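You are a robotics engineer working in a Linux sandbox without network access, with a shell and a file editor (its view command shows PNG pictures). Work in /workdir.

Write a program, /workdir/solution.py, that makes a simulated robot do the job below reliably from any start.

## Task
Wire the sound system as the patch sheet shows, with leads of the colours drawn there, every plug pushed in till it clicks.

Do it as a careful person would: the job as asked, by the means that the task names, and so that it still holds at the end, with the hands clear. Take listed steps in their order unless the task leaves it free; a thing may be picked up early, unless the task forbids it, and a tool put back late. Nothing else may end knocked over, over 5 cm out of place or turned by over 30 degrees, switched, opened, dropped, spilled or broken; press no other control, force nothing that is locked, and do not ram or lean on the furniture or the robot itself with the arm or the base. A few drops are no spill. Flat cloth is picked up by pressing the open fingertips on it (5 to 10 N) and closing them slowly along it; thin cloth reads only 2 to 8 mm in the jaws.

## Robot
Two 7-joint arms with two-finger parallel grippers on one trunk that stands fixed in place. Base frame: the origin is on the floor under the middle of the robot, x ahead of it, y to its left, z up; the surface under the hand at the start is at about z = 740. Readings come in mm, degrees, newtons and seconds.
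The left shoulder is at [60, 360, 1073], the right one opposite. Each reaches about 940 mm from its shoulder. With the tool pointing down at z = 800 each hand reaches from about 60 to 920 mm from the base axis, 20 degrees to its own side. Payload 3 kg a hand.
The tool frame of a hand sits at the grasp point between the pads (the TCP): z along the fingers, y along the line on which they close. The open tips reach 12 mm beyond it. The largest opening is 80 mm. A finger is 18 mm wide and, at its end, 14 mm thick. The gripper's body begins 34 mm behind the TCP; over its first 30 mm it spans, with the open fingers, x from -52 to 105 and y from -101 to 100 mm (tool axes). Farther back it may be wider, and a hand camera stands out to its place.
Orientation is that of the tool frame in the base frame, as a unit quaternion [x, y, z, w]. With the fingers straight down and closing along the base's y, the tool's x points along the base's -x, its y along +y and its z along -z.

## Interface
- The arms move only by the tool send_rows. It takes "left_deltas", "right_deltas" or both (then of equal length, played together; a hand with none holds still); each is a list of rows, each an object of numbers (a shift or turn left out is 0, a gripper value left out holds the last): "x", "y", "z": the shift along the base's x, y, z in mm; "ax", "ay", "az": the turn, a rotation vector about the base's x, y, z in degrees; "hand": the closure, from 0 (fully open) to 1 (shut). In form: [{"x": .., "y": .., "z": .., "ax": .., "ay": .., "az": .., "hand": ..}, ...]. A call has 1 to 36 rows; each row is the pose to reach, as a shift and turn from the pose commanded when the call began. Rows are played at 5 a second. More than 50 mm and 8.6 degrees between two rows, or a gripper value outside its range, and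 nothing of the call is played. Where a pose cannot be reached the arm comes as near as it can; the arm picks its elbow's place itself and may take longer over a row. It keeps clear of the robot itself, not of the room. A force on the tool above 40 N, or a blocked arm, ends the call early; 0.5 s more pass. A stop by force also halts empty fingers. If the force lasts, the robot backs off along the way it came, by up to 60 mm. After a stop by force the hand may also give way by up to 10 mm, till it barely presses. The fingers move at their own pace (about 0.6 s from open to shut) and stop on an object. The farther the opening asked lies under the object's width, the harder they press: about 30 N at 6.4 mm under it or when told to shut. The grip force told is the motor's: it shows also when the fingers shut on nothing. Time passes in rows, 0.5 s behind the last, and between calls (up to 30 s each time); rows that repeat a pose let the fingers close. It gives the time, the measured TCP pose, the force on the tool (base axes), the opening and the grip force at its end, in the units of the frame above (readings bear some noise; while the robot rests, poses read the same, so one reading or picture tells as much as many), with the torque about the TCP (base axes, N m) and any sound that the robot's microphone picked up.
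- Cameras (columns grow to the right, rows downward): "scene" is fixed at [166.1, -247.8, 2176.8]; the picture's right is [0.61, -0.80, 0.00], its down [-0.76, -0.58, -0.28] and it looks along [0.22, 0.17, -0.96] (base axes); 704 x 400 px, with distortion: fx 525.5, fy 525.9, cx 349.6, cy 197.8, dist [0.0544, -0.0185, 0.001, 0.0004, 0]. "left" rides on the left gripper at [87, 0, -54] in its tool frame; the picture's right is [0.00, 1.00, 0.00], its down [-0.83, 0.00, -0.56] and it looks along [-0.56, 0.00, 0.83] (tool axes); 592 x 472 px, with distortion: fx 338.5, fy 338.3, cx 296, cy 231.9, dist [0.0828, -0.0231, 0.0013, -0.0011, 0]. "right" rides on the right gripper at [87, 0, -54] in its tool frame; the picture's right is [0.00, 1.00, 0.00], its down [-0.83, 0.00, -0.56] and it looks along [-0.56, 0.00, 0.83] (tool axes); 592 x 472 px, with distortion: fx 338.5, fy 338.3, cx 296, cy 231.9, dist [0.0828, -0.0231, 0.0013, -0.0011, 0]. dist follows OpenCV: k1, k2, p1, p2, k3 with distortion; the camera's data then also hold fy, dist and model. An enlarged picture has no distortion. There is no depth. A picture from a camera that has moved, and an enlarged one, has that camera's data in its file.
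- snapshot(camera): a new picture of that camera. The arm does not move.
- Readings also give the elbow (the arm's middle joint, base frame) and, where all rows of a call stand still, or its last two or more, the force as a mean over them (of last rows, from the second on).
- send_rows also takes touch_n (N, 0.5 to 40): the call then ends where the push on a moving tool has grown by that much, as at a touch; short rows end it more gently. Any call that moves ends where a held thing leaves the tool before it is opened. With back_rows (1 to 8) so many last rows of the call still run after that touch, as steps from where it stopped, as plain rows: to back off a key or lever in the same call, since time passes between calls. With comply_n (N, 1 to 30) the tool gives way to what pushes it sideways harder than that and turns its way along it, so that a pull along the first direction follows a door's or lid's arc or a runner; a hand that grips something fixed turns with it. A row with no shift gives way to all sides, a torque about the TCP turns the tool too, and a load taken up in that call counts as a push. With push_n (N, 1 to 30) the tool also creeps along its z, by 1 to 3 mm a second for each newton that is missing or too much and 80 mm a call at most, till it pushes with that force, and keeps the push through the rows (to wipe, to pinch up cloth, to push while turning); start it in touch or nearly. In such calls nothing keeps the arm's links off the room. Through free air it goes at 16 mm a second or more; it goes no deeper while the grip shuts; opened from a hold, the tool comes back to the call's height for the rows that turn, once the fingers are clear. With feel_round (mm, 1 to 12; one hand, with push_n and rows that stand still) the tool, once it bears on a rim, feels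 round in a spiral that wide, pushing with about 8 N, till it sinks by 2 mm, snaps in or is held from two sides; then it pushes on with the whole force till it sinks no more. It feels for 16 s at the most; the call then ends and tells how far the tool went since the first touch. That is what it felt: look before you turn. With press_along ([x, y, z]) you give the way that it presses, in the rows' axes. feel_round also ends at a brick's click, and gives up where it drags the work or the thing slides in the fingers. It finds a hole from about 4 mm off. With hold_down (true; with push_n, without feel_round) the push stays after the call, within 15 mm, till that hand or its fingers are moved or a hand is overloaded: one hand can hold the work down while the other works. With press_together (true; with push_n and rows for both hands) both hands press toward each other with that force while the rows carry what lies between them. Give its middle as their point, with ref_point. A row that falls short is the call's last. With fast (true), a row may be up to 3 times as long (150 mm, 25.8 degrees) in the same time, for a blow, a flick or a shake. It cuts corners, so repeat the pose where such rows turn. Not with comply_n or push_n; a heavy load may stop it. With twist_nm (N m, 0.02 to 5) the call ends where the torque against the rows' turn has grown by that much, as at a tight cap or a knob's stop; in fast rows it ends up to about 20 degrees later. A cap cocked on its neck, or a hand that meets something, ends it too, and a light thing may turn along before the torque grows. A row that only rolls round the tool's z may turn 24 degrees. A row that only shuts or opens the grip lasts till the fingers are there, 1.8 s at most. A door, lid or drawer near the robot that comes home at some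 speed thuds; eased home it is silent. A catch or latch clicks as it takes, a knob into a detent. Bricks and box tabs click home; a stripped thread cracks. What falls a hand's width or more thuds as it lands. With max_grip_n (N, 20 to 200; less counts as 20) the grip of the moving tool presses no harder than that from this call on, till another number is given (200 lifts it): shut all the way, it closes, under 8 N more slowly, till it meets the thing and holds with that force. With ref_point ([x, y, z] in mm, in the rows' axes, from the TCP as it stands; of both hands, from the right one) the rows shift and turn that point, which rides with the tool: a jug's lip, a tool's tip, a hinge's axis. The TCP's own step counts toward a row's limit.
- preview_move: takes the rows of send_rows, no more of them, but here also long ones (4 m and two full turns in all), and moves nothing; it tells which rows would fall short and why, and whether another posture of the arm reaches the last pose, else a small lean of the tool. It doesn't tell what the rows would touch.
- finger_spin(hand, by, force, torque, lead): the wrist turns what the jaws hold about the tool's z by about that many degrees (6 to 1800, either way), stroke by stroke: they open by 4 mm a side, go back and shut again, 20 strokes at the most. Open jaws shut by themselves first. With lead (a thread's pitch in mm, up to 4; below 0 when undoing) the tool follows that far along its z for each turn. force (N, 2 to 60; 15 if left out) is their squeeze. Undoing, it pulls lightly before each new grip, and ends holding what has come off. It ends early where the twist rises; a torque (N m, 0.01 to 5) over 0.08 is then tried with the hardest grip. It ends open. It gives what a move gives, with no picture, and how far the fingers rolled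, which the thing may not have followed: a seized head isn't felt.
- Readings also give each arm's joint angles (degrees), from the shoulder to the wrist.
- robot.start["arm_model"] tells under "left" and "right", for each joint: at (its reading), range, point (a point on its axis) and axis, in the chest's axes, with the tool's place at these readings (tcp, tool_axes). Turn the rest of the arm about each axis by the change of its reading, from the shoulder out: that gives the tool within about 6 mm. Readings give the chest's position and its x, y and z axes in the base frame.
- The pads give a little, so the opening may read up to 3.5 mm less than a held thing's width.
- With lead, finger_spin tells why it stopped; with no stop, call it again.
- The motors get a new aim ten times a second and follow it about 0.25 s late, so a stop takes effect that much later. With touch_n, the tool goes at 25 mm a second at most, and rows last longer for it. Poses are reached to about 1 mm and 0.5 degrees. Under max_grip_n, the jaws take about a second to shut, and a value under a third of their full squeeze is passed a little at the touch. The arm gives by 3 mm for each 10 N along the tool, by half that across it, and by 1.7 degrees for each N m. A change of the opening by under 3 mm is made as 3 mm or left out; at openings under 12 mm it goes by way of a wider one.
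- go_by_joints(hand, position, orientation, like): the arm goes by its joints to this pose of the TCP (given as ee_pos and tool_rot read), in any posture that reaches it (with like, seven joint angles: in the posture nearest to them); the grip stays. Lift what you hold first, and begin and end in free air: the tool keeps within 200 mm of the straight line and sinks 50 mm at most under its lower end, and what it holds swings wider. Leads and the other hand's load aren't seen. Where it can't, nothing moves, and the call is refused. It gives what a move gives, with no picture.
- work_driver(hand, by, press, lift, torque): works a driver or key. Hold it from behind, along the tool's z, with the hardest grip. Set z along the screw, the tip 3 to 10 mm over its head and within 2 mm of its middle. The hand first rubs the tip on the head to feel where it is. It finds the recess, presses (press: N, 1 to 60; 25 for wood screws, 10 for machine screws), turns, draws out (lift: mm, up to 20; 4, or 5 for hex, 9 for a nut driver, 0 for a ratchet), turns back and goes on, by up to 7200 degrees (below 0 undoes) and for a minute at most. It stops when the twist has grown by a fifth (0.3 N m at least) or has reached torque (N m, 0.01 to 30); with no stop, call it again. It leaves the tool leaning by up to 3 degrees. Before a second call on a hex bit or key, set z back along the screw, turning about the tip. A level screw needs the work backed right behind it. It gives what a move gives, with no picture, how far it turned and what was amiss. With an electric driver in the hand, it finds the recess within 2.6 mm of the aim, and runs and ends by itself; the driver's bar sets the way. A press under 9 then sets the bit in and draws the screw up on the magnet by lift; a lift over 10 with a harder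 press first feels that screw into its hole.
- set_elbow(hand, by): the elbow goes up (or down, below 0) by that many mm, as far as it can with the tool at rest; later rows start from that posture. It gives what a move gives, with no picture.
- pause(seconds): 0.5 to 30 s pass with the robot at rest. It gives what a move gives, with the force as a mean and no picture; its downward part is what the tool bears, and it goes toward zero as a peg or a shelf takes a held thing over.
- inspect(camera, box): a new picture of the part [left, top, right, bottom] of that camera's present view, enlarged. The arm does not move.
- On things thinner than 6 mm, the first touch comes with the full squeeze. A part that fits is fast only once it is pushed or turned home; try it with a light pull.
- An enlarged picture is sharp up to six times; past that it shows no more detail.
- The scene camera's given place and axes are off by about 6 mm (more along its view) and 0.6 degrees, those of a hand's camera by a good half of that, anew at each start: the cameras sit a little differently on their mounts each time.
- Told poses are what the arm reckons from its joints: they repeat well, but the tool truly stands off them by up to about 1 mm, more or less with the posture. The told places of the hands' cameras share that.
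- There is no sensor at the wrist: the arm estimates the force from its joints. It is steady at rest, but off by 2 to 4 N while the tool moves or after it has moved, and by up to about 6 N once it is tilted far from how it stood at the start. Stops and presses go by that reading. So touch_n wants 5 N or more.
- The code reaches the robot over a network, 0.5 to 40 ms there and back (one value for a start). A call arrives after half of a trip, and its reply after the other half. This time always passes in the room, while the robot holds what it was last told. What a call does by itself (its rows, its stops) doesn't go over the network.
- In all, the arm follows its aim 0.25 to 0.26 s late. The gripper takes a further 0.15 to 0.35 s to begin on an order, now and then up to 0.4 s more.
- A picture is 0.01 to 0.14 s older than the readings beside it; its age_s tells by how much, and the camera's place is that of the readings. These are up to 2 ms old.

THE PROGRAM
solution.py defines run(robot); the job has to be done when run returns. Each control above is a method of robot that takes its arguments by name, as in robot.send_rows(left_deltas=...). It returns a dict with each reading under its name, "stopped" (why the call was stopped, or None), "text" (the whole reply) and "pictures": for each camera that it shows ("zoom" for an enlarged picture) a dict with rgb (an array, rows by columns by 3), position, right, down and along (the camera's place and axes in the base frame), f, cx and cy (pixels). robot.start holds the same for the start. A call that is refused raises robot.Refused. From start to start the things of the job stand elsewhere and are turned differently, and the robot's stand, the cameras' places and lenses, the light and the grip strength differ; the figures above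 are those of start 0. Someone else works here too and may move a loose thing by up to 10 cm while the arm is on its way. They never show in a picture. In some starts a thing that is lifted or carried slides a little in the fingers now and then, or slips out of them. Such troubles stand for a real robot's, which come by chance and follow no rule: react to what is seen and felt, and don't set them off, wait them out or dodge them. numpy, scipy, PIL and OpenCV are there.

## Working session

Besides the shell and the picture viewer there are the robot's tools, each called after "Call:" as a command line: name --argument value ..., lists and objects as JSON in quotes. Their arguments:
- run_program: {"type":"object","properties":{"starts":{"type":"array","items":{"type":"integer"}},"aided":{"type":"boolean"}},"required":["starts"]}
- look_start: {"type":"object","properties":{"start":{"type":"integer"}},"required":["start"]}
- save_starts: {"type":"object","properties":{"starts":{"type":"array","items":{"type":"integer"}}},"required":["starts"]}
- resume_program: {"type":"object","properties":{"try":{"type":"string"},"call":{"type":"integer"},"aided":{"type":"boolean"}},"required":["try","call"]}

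Start 0 reads:
t: 0.0
left_ee_pos: [578.7, 230.0, 1029.5]
left_tool_rot: [0.0, 1.0, 0.0, 0.0]
left_force: [0.0, 0.0, 0.0]
left_torque: [0.0, 0.0, 0.0]
left_gripper_width: 80.0
left_grip_force: 0.1
left_joint angles: [9.3, 0.4, 4.8, 124.5, -0.1, 55.1, 14.2]
left_elbow: [142.0, 339.8, 1388.1]
right_ee_pos: [545.4, -273.3, 1082.2]
right_tool_rot: [0.001, 1.0, 0.001, 0.0]
right_force: [0.0, 0.0, 0.0]
right_torque: [0.0, 0.0, 0.0]
right_gripper_width: 80.0
right_grip_force: 0.1
right_joint angles: [5.5, -9.8, 4.4, 128.0, 0.9, 61.8, 9.5]
right_elbow: [86.9, -350.9, 1398.2]
chest position: [-0.1, 0.1, 1073.2]
chest axes: [[1.0, 0.0004, 0.0], [-0.0004, 1.0, 0.0], [0.0, 0.0, 1.0]]
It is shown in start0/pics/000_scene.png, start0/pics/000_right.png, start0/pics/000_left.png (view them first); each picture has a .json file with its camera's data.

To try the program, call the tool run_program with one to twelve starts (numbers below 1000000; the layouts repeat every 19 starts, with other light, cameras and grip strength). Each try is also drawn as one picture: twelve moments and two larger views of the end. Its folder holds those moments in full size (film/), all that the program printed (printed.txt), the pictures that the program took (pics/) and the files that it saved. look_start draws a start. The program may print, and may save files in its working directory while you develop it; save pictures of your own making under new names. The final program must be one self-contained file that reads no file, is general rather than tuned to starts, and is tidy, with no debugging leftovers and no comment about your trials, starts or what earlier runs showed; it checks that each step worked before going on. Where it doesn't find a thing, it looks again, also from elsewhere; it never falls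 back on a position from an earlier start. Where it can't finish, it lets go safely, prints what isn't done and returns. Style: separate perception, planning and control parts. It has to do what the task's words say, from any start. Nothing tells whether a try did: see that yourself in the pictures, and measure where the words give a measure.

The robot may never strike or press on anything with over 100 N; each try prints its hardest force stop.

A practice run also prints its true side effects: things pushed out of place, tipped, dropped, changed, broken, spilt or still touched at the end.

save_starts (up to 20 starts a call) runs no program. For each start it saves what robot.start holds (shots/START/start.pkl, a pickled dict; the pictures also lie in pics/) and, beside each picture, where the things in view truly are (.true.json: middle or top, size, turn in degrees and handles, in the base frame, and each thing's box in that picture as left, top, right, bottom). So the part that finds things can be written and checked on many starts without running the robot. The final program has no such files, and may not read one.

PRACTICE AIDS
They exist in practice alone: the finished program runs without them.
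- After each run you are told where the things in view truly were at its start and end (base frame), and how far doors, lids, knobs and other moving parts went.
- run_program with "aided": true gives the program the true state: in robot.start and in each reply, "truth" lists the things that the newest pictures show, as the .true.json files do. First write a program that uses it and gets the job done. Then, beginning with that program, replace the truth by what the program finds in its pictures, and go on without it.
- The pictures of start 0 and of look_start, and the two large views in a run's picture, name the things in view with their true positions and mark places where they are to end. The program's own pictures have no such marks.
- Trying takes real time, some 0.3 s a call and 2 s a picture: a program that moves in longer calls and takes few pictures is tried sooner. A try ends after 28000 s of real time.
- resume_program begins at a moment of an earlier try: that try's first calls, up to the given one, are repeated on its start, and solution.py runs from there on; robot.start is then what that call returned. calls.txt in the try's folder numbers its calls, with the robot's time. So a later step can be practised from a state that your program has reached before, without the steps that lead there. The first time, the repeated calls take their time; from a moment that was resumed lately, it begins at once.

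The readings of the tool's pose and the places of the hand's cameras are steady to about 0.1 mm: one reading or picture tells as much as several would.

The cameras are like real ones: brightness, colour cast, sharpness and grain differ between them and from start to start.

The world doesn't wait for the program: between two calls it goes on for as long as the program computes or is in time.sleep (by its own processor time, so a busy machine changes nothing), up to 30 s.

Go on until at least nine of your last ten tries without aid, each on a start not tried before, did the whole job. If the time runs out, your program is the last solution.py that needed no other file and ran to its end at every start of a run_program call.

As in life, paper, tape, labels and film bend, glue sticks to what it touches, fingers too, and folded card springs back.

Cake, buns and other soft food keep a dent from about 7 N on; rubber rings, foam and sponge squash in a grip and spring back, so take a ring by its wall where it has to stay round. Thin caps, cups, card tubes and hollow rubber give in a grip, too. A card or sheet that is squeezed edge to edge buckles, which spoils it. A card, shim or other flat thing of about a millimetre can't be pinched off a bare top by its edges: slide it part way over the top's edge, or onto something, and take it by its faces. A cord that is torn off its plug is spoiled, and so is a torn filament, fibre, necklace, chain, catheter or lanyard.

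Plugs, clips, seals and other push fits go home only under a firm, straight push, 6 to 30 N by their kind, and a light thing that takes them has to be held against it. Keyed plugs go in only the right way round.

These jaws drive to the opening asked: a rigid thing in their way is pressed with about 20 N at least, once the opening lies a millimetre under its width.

```bash
cd /workdir; ls -laR . | head -50; cat start0/pics/*.json; nproc; free -g; python3 -c "import cv2, numpy, scipy; print(cv2.__version__, numpy.__version__, scipy.__version__)"; python3 --version
```

```text
.:
total 16
drwxr-xr-x  4 agent agent 4096 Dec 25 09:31 .
drwxr-xr-x 22 root  root  4096 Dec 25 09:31 ..
drwxr-xr-x  2 agent agent 4096 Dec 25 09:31 pics
drwxr-xr-x  3 agent agent 4096 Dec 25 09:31 start0

./pics:
total 8
drwxr-xr-x 2 agent agent 4096 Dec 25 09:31 .
drwxr-xr-x 4 agent agent 4096 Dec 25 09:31 ..

./start0:
total 12
drwxr-xr-x 3 agent agent 4096 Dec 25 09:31 .
drwxr-xr-x 4 agent agent 4096 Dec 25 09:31 ..
drwxr-xr-x 2 agent agent 4096 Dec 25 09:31 pics

./start0/pics:
total 1132
drwxr-xr-x 2 agent agent   4096 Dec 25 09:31 .
drwxr-xr-x 3 agent agent   4096 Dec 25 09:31 ..
-rw-r--r-- 1 agent agent    273 Jan  1  1970 000_left.json
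-rw-r--r-- 1 agent agent 323543 Jan  1  1970 000_left.png
-rw-r--r-- 1 agent agent    274 Jan  1  1970 000_right.json
-rw-r--r-- 1 agent agent 425607 Jan  1  1970 000_right.png
-rw-r--r-- 1 agent agent    274 Jan  1  1970 000_scene.json
-rw-r--r-- 1 agent agent 386086 Jan  1  1970 000_scene.png
{"position": [492.4, 231.8, 1082.7], "right": [-0.0007, 1.0, -0.0008], "down": [0.8272, 0.001, 0.5618], "along": [0.5618, -0.0003, -0.8272], "f": 338.5, "cx": 296.0, "cy": 231.9, "fy": 338.3, "dist": [0.0828, -0.0231, 0.0013, -0.0011, 0], "model": "radial", "age_s": 0.073}{"position": [459.6, -272.2, 1136.4], "right": [0.001, 1.0, -0.0002], "down": [0.8276, -0.0008, 0.5612], "along": [0.5612, -0.0007, -0.8276], "f": 338.5, "cx": 296.0, "cy": 231.9, "fy": 338.3, "dist": [0.0828, -0.0231, 0.0013, -0.0011, 0], "model": "radial", "age_s": 0.078}{"position": [166.1, -247.8, 2176.8], "right": [0.6057, -0.7957, 0.0], "down": [-0.7642, -0.5818, -0.2785], "along": [0.2216, 0.1687, -0.9604], "f": 525.5, "cx": 349.6, "cy": 197.8, "fy": 525.9, "dist": [0.0544, -0.0185, 0.001, 0.0004, 0], "model": "radial", "age_s": 0.072}2
               total        used        free      shared  buff/cache   available
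Mem:               3           0           3           0           0           3
Swap:              0           0           0
4.12.0 2.3.5 1.16.1
Python 3.13.15
```

View /workdir/start0/pics/000_scene.png

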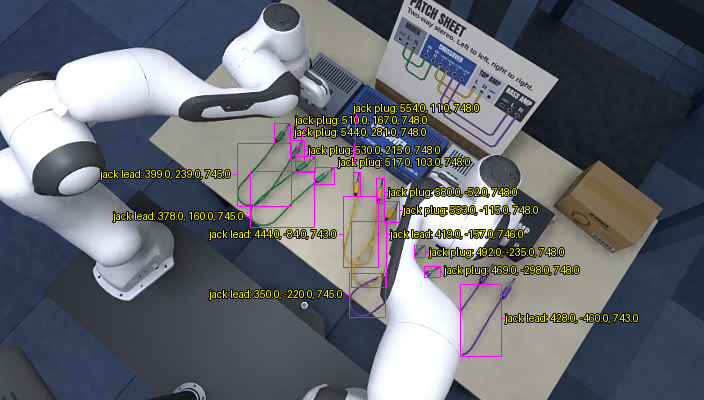

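View /workdir/start0/pics/000_right.png

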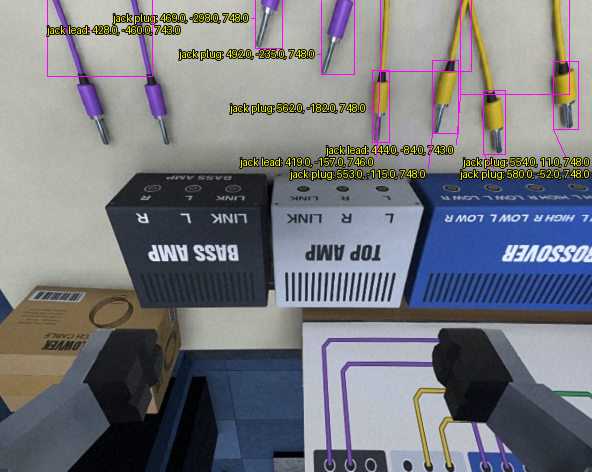

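View /workdir/start0/pics/000_left.png

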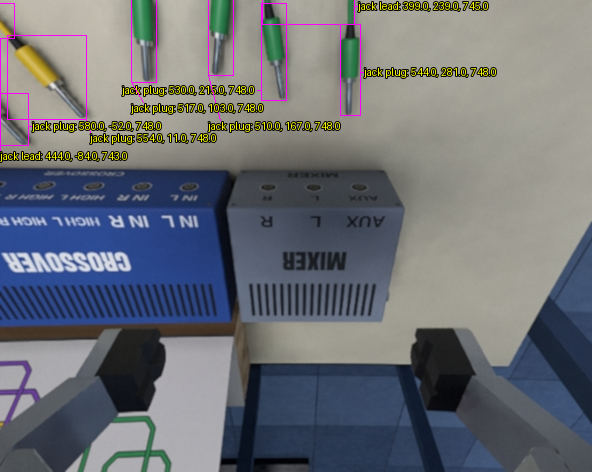

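Call:
save_starts --starts '[0,1,2,3,4,5,6,7,8,9,10,11,12,13,14,15,16,17,18]'

```text
shots/0: start.pkl, pics/000_scene.true.json, pics/000_right.true.json, pics/000_left.true.json
shots/1: start.pkl, pics/000_scene.true.json, pics/000_right.true.json, pics/000_left.true.json
shots/2: start.pkl, pics/000_scene.true.json, pics/000_right.true.json, pics/000_left.true.json
shots/3: start.pkl, pics/000_scene.true.json, pics/000_right.true.json, pics/000_left.true.json
shots/4: start.pkl, pics/000_scene.true.json, pics/000_right.true.json, pics/000_left.true.json
shots/5: start.pkl, pics/000_scene.true.json, pics/000_right.true.json, pics/000_left.true.json
shots/6: start.pkl, pics/000_scene.true.json, pics/000_right.true.json, pics/000_left.true.json
shots/7: start.pkl, pics/000_scene.true.json, pics/000_right.true.json, pics/000_left.true.json
shots/8: start.pkl, pics/000_scene.true.json, pics/000_right.true.json, pics/000_left.true.json
shots/9: start.pkl, pics/000_scene.true.json, pics/000_right.true.json, pics/000_left.true.json
shots/10: start.pkl, pics/000_scene.true.json, pics/000_right.true.json, pics/000_left.true.json
shots/11: start.pkl, pics/000_scene.true.json, pics/000_right.true.json, pics/000_left.true.json
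shots/12: start.pkl, pics/000_scene.true.json, pics/000_right.true.json, pics/000_left.true.json
shots/13: start.pkl, pics/000_scene.true.json, pics/000_right.true.json, pics/000_left.true.json
shots/14: start.pkl, pics/000_scene.true.json, pics/000_right.true.json, pics/000_left.true.json
shots/15: start.pkl, pics/000_scene.true.json, pics/000_right.true.json, pics/000_left.true.json
shots/16: start.pkl, pics/000_scene.true.json, pics/000_right.true.json, pics/000_left.true.json
shots/17: start.pkl, pics/000_scene.true.json, pics/000_right.true.json, pics/000_left.true.json
shots/18: start.pkl, pics/000_scene.true.json, pics/000_right.true.json, pics/000_left.true.json
```

Call:
look_start --start 1

```text
t: 0.0
left_ee_pos: [588.3, 345.5, 1046.0]
left_tool_rot: [0.0, 1.0, 0.0, -0.001]
left_force: [0.0, 0.0, 0.0]
left_torque: [0.0, 0.0, 0.0]
left_gripper_width: 80.0
left_grip_force: 0.1
left_joint angles: [1.9, -1.7, -0.4, 124.4, 0.0, 57.4, 1.5]
left_elbow: [132.8, 358.1, 1390.9]
right_ee_pos: [611.6, -111.9, 1068.1]
right_tool_rot: [0.0, 1.0, 0.0, 0.0]
right_force: [0.0, 0.0, 0.0]
right_torque: [0.0, 0.0, 0.0]
right_gripper_width: 80.0
right_grip_force: 0.0
right_joint angles: [19.4, 9.9, 5.1, 106.3, -1.0, 63.8, 24.8]
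right_elbow: [185.1, -308.1, 1370.1]
chest position: [0.1, 0.0, 1073.2]
chest axes: [[1.0, 0.0004, 0.0], [-0.0004, 1.0, 0.0], [0.0, 0.0, 1.0]]
pictures: runs/002_start1/pics/000_scene.png, runs/002_start1/pics/000_right.png, runs/002_start1/pics/000_left.png
```

```bash
cd /workdir; ls shots/0 shots/0/pics; for c in scene right left; do echo; echo $c; cat shots/0/pics/000_$c.true.json; done; python3 -c "
import pickle
s=pickle.load(open('shots/0/start.pkl','rb'))
for k,v in s.items():
    if k=='pictures':
        for c,p in v.items(): print(c,{a:(b if a!='rgb' else b.shape) for a,b in p.items()})
    else: print(k,v)
"
```

```text
shots/0:
pics
start.pkl

shots/0/pics:
000_left.json
000_left.png
000_left.true.json
000_right.json
000_right.png
000_right.true.json
000_scene.json
000_scene.png
000_scene.true.json

scene
{"time_s": 0.0, "things": [{"name": "jack lead", "centre": [399.0, 239.0, 745.0], "corners": [[321.0, 261.0, 743.0], [324.0, 208.0, 743.0], [495.0, 210.0, 749.0], [509.0, 279.0, 748.0]], "top_z": 749.0, "box": [237, 143, 291, 206]}, {"name": "jack plug", "centre": [544.0, 281.0, 748.0], "size": [16.0, 16.0, 74.0], "yaw": -86.0, "tilt": 90, "foot_top_z": [740.0, 756.0], "box": [274, 123, 290, 143]}, {"name": "jack plug", "centre": [530.0, 215.0, 748.0], "size": [16.0, 16.0, 74.0], "yaw": -82.0, "tilt": 89, "foot_top_z": [739.0, 757.0], "box": [290, 140, 304, 161]}, {"name": "jack lead", "centre": [378.0, 160.0, 745.0], "corners": [[297.0, 147.0, 744.0], [482.0, 110.0, 748.0], [476.0, 176.0, 748.0], [307.0, 199.0, 749.0]], "top_z": 749.0, "box": [250, 171, 314, 227]}, {"name": "jack plug", "centre": [510.0, 167.0, 748.0], "size": [16.0, 16.0, 74.0], "yaw": -104.0, "tilt": 90, "foot_top_z": [739.0, 757.0], "box": [295, 156, 315, 172]}, {"name": "jack plug",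 "centre": [517.0, 103.0, 748.0], "size": [16.0, 16.0, 74.0], "yaw": -102.0, "tilt": 90, "foot_top_z": [739.0, 757.0], "box": [314, 167, 334, 184]}, {"name": "jack lead", "centre": [444.0, -84.0, 743.0], "corners": [[364.0, -97.0, 742.0], [389.0, -145.0, 743.0], [549.0, -67.0, 748.0], [523.0, -6.0, 748.0]], "top_z": 748.0, "box": [343, 196, 378, 267]}, {"name": "jack plug", "centre": [554.0, 11.0, 748.0], "size": [16.0, 16.0, 74.0], "yaw": -61.0, "tilt": 90, "foot_top_z": [740.0, 756.0], "box": [353, 172, 360, 196]}, {"name": "jack plug", "centre": [580.0, -52.0, 748.0], "size": [16.0, 16.0, 74.0], "yaw": -64.0, "tilt": 90, "foot_top_z": [740.0, 756.0], "box": [376, 178, 384, 203]}, {"name": "jack lead", "centre": [419.0, -157.0, 746.0], "corners": [[342.0, -135.0, 745.0], [349.0, -193.0, 744.0], [527.0, -184.0, 748.0], [518.0, -117.0, 749.0]], "top_z": 749.0, "box": [351, 221, 386, 287]}, {"name": "jack plug", "centre": [553.0, -115.0, 748.0], "size": [16.0, 16.0, 74.0], "yaw": -88.0, "tilt": 88, "foot_top_z": [738.0, 758.0], "box": [384, 201, 399, 222]}, {"name": "jack plug", "centre": [562.0, -182.0, 748.0], "size": [16.0, 16.0, 74.0], "yaw": -87.0, "tilt": 90, "foot_top_z": [739.0, 757.0]}, {"name": "jack lead", "centre": [350.0, -220.0, 745.0], "corners": [[267.0, -216.0, 744.0], [437.0, -285.0, 748.0], [458.0, -225.0, 748.0], [285.0, -170.0, 749.0]], "top_z": 750.0, "box": [349, 273, 385, 317]}, {"name": "jack plug", "centre": [492.0, -235.0, 748.0], "size": [16.0, 16.0, 74.0], "yaw": -106.0, "tilt": 90, "foot_top_z": [739.0, 757.0], "box": [414, 245, 425, 257]}, {"name": "jack plug", "centre": [469.0, -298.0, 748.0], "size": [16.0, 16.0, 74.0], "yaw": -111.0, "tilt": 90, "foot_top_z": [739.0, 757.0], "box": [424, 266, 440, 277]}, {"name": "jack lead", "centre": [428.0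, -460.0, 743.0], "corners": [[353.0, -432.0, 742.0], [350.0, -486.0, 742.0], [532.0, -491.0, 748.0], [531.0, -423.0, 748.0]], "top_z": 748.0, "box": [460, 284, 501, 356]}]}
right
{"time_s": 0.0, "things": [{"name": "jack lead", "centre": [399.0, 239.0, 745.0], "corners": [[321.0, 261.0, 743.0], [324.0, 208.0, 743.0], [495.0, 210.0, 749.0], [509.0, 279.0, 748.0]], "top_z": 749.0}, {"name": "jack plug", "centre": [544.0, 281.0, 748.0], "size": [16.0, 16.0, 74.0], "yaw": -86.0, "tilt": 90, "foot_top_z": [740.0, 756.0]}, {"name": "jack plug", "centre": [530.0, 215.0, 748.0], "size": [16.0, 16.0, 74.0], "yaw": -82.0, "tilt": 89, "foot_top_z": [739.0, 757.0]}, {"name": "jack lead", "centre": [378.0, 160.0, 745.0], "corners": [[297.0, 147.0, 744.0], [482.0, 110.0, 748.0], [476.0, 176.0, 748.0], [307.0, 199.0, 749.0]], "top_z": 749.0}, {"name": "jack plug", "centre": [510.0, 167.0, 748.0], "size": [16.0, 16.0, 74.0], "yaw": -104.0, "tilt": 90, "foot_top_z": [739.0, 757.0]}, {"name": "jack plug", "centre": [517.0, 103.0, 748.0], "size": [16.0, 16.0, 74.0], "yaw": -102.0, "tilt": 90, "foot_top_z": [739.0, 757.0]}, {"name": "jack lead", "centre": [444.0, -84.0, 743.0], "corners": [[364.0, -97.0, 742.0], [389.0, -145.0, 743.0], [549.0, -67.0, 748.0], [523.0, -6.0, 748.0]], "top_z": 748.0, "box": [460, -15, 569, 94]}, {"name": "jack plug", "centre": [554.0, 11.0, 748.0], "size": [16.0, 16.0, 74.0], "yaw": -61.0, "tilt": 90, "foot_top_z": [740.0, 756.0], "box": [553, 61, 578, 129]}, {"name": "jack plug", "centre": [580.0, -52.0, 748.0], "size": [16.0, 16.0, 74.0], "yaw": -64.0, "tilt": 90, "foot_top_z": [740.0, 756.0], "box": [483, 90, 505, 154]}, {"name": "jack lead", "centre": [419.0, -157.0, 746.0], "corners": [[342.0, -135.0, 745.0], [349.0, -193.0, 744.0], [527.0, -184.0, 748.0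], [518.0, -117.0, 749.0]], "top_z": 749.0, "box": [380, -12, 471, 71]}, {"name": "jack plug", "centre": [553.0, -115.0, 748.0], "size": [16.0, 16.0, 74.0], "yaw": -88.0, "tilt": 88, "foot_top_z": [738.0, 758.0], "box": [432, 60, 458, 133]}, {"name": "jack plug", "centre": [562.0, -182.0, 748.0], "size": [16.0, 16.0, 74.0], "yaw": -87.0, "tilt": 90, "foot_top_z": [739.0, 757.0], "box": [372, 70, 389, 142]}, {"name": "jack lead", "centre": [350.0, -220.0, 745.0], "corners": [[267.0, -216.0, 744.0], [437.0, -285.0, 748.0], [458.0, -225.0, 748.0], [285.0, -170.0, 749.0]], "top_z": 750.0}, {"name": "jack plug", "centre": [492.0, -235.0, 748.0], "size": [16.0, 16.0, 74.0], "yaw": -106.0, "tilt": 90, "foot_top_z": [739.0, 757.0], "box": [321, -9, 354, 74]}, {"name": "jack plug", "centre": [469.0, -298.0, 748.0], "size": [16.0, 16.0, 74.0], "yaw": -111.0, "tilt": 90, "foot_top_z": [739.0, 757.0], "box": [255, -9, 282, 48]}, {"name": "jack lead", "centre": [428.0, -460.0, 743.0], "corners": [[353.0, -432.0, 742.0], [350.0, -486.0, 742.0], [532.0, -491.0, 748.0], [531.0, -423.0, 748.0]], "top_z": 748.0, "box": [47, -15, 152, 76]}]}
left
{"time_s": 0.0, "things": [{"name": "jack lead", "centre": [399.0, 239.0, 745.0], "corners": [[321.0, 261.0, 743.0], [324.0, 208.0, 743.0], [495.0, 210.0, 749.0], [509.0, 279.0, 748.0]], "top_z": 749.0, "box": [262, -9, 354, 24]}, {"name": "jack plug", "centre": [544.0, 281.0, 748.0], "size": [16.0, 16.0, 74.0], "yaw": -86.0, "tilt": 90, "foot_top_z": [740.0, 756.0], "box": [340, 24, 360, 115]}, {"name": "jack plug", "centre": [530.0, 215.0, 748.0], "size": [16.0, 16.0, 74.0], "yaw": -82.0, "tilt": 89, "foot_top_z": [739.0, 757.0], "box": [261, 3, 286, 100]}, {"name": "jack lead", "centre": [378.0, 160.0, 745.0], "corners": [[297.0, 147.0, 744.0],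 [482.0, 110.0, 748.0], [476.0, 176.0, 748.0], [307.0, 199.0, 749.0]], "top_z": 749.0}, {"name": "jack plug", "centre": [510.0, 167.0, 748.0], "size": [16.0, 16.0, 74.0], "yaw": -104.0, "tilt": 90, "foot_top_z": [739.0, 757.0], "box": [208, -10, 233, 75]}, {"name": "jack plug", "centre": [517.0, 103.0, 748.0], "size": [16.0, 16.0, 74.0], "yaw": -102.0, "tilt": 90, "foot_top_z": [739.0, 757.0], "box": [131, -12, 156, 82]}, {"name": "jack lead", "centre": [444.0, -84.0, 743.0], "corners": [[364.0, -97.0, 742.0], [389.0, -145.0, 743.0], [549.0, -67.0, 748.0], [523.0, -6.0, 748.0]], "top_z": 748.0, "box": [-14, 3, 14, 38]}, {"name": "jack plug", "centre": [554.0, 11.0, 748.0], "size": [16.0, 16.0, 74.0], "yaw": -61.0, "tilt": 90, "foot_top_z": [740.0, 756.0], "box": [7, 35, 86, 119]}, {"name": "jack plug", "centre": [580.0, -52.0, 748.0], "size": [16.0, 16.0, 74.0], "yaw": -64.0, "tilt": 90, "foot_top_z": [740.0, 756.0], "box": [-11, 93, 28, 145]}, {"name": "jack lead", "centre": [419.0, -157.0, 746.0], "corners": [[342.0, -135.0, 745.0], [349.0, -193.0, 744.0], [527.0, -184.0, 748.0], [518.0, -117.0, 749.0]], "top_z": 749.0}, {"name": "jack plug", "centre": [553.0, -115.0, 748.0], "size": [16.0, 16.0, 74.0], "yaw": -88.0, "tilt": 88, "foot_top_z": [738.0, 758.0]}, {"name": "jack plug", "centre": [562.0, -182.0, 748.0], "size": [16.0, 16.0, 74.0], "yaw": -87.0, "tilt": 90, "foot_top_z": [739.0, 757.0]}, {"name": "jack lead", "centre": [350.0, -220.0, 745.0], "corners": [[267.0, -216.0, 744.0], [437.0, -285.0, 748.0], [458.0, -225.0, 748.0], [285.0, -170.0, 749.0]], "top_z": 750.0}, {"name": "jack plug", "centre": [492.0, -235.0, 748.0], "size": [16.0, 16.0, 74.0], "yaw": -106.0, "tilt": 90, "foot_top_z": [739.0, 757.0]}, {"name": "jack plug", "centre": [469.0, -298.0, 748.0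], "size": [16.0, 16.0, 74.0], "yaw": -111.0, "tilt": 90, "foot_top_z": [739.0, 757.0]}, {"name": "jack lead", "centre": [428.0, -460.0, 743.0], "corners": [[353.0, -432.0, 742.0], [350.0, -486.0, 742.0], [532.0, -491.0, 748.0], [531.0, -423.0, 748.0]], "top_z": 748.0}]}stopped None
text t: 0.0
left_ee_pos: [578.7, 230.0, 1029.5]
left_tool_rot: [0.0, 1.0, 0.0, 0.0]
left_force: [0.0, 0.0, 0.0]
left_torque: [0.0, 0.0, 0.0]
left_gripper_width: 80.0
left_grip_force: 0.1
left_joint angles: [9.3, 0.4, 4.8, 124.5, -0.1, 55.1, 14.2]
left_elbow: [142.0, 339.8, 1388.1]
right_ee_pos: [545.4, -273.3, 1082.2]
right_tool_rot: [0.001, 1.0, 0.001, 0.0]
right_force: [0.0, 0.0, 0.0]
right_torque: [0.0, 0.0, 0.0]
right_gripper_width: 80.0
right_grip_force: 0.1
right_joint angles: [5.5, -9.8, 4.4, 128.0, 0.9, 61.8, 9.5]
right_elbow: [86.9, -350.9, 1398.2]
chest position: [-0.1, 0.1, 1073.2]
chest axes: [[1.0, 0.0004, 0.0], [-0.0004, 1.0, 0.0], [0.0, 0.0, 1.0]]
t 0.0
left_ee_pos [578.7, 230.0, 1029.5]
left_tool_rot [0.0, 1.0, 0.0, 0.0]
left_force [0.0, 0.0, 0.0]
left_torque [0.0, 0.0, 0.0]
left_gripper_width 80.0
left_grip_force 0.1
left_joint angles [9.3, 0.4, 4.8, 124.5, -0.1, 55.1, 14.2]
left_elbow [142.0, 339.8, 1388.1]
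right_ee_pos [545.4, -273.3, 1082.2]
right_tool_rot [0.001, 1.0, 0.001, 0.0]
right_force [0.0, 0.0, 0.0]
right_torque [0.0, 0.0, 0.0]
right_gripper_width 80.0
right_grip_force 0.1
right_joint angles [5.5, -9.8, 4.4, 128.0, 0.9, 61.8, 9.5]
right_elbow [86.9, -350.9, 1398.2]
chest position [-0.1, 0.1, 1073.2]
chest axes [[1.0, 0.0004, 0.0], [-0.0004, 1.0, 0.0], [0.0, 0.0, 1.0]]
scene {'position': array([ 166.1, -247.8, 2176.8]), 'right': array([ 0.6057, -0.7957,  0.    ]), 'down': array([-0.7642, -0.5818, -0.2785]), 'along': array([ 0.2216,  0.1687, -0.9604]), 'f': 525.5, 'cx': 349.6, 'cy': 197.8, 'fy': 525.9, 'dist': array([ 0.0544, -0.0185,  0.001 ,  0.0004,  0.    ]), 'model': 'radial', 'age_s': 0.072, 'rgb': (400, 704, 3)}
right {'position': array([ 459.6, -272.2, 1136.4]), 'right': array([ 1.e-03,  1.e+00, -2.e-04]), 'down': array([ 8.276e-01, -8.000e-04,  5.612e-01]), 'along': array([ 5.612e-01, -7.000e-04, -8.276e-01]), 'f': 338.5, 'cx': 296.0, 'cy': 231.9, 'fy': 338.3, 'dist': array([ 0.0828, -0.0231,  0.0013, -0.0011,  0.    ]), 'model': 'radial', 'age_s': 0.078, 'rgb': (472, 592, 3)}
left {'position': array([ 492.4,  231.8, 1082.7]), 'right': array([-7.e-04,  1.e+00, -8.e-04]), 'down': array([0.8272, 0.001 , 0.5618]), 'along': array([ 5.618e-01, -3.000e-04, -8.272e-01]), 'f': 338.5, 'cx': 296.0, 'cy': 231.9, 'fy': 338.3, 'dist': array([ 0.0828, -0.0231,  0.0013, -0.0011,  0.    ]), 'model': 'radial', 'age_s': 0.073, 'rgb': (472, 592, 3)}
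arm_model {'left': {'at': [9.29, 0.36, 4.81, 124.53, -0.07, 55.12, 14.16], 'range': [[-164.0, 164.0], [-99.0, 99.0], [-164.0, 164.0], [6.0, 174.0], [-164.0, 164.0], [-33.0, 179.0], [-209.0, 119.0]], 'point': [[60.0, 360.0, 0.0], [60.0, 360.0, 0.0], [61.9, 359.7, 316.0], [142.0, 339.6, 315.5], [493.2, 251.3, 163.6], [493.2, 251.3, 163.6], [578.5, 229.8, 56.5]], 'axis': [[0.0, 0.0, -1.0], [0.1614, 0.9869, 0.0], [-0.0061, 0.001, -1.0], [0.2436, 0.9699, -0.0005], [-0.7955, 0.2001, 0.5719], [0.2442, 0.9697, 0.0004], [0.0, -0.0004, 1.0]], 'slides': [False, False, False, False, False, False, False], 'tcp': [578.5, 229.9, -43.5], 'tool_axes': [[-1.0, -0.0005, 0.0], [-0.0005, 1.0, 0.0004], [0.0, 0.0004, -1.0]]}, 'right': {'at': [5.53, -9.78, 4.38, 128.03, 0.91, 61.76, 9.49], 'range': [[-164.0, 164.0], [-99.0, 99.0], [-164.0, 164.0], [6.0, 174.0], [-164.0, 164.0], [-33.0, 179.0], [-209.0, 119.0]], 'point': [[60.0, -360.0, 0.0], [60.0, -360.0, 0.0], [6.6, -365.2, 311.4], [86.6, -351.1, 325.4], [458.6, -288.0, 216.1], [458.6, -288.0, 216.1], [545.3, -273.5, 109.1]], 'axis': [[0.0, 0.0, 1.0], [-0.0963, 0.9954, 0.0], [-0.1691, -0.0164, 0.9855], [-0.1709, 0.9852, -0.013], [0.8687, 0.1445, -0.4737], [-0.1635, 0.9865, 0.001], [-0.0007, 0.0009, -1.0]], 'slides': [False, False, False, False, False, False, False], 'tcp': [545.3, -273.4, 9.1], 'tool_axes': [[-1.0, 0.0013, 0.0007], [0.0013, 1.0, 0.0009], [-0.0007, 0.0009, -1.0]]}}
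```

```bash
cd /workdir; mkdir -p v; python3 -c "
from PIL import Image
for k,r in enumerate([range(0,6),range(6,12),range(12,19)]):
    n=len(r)
    W=Image.new('RGB',(704*2,400*((n+1)//2)))
    for j,i in enumerate(r):
        W.paste(Image.open(f'shots/{i}/pics/000_scene.png'),(704*(j%2),400*(j//2)))
    W.save(f'v/scene{k}.png')
"
```

```text
(no output)
```

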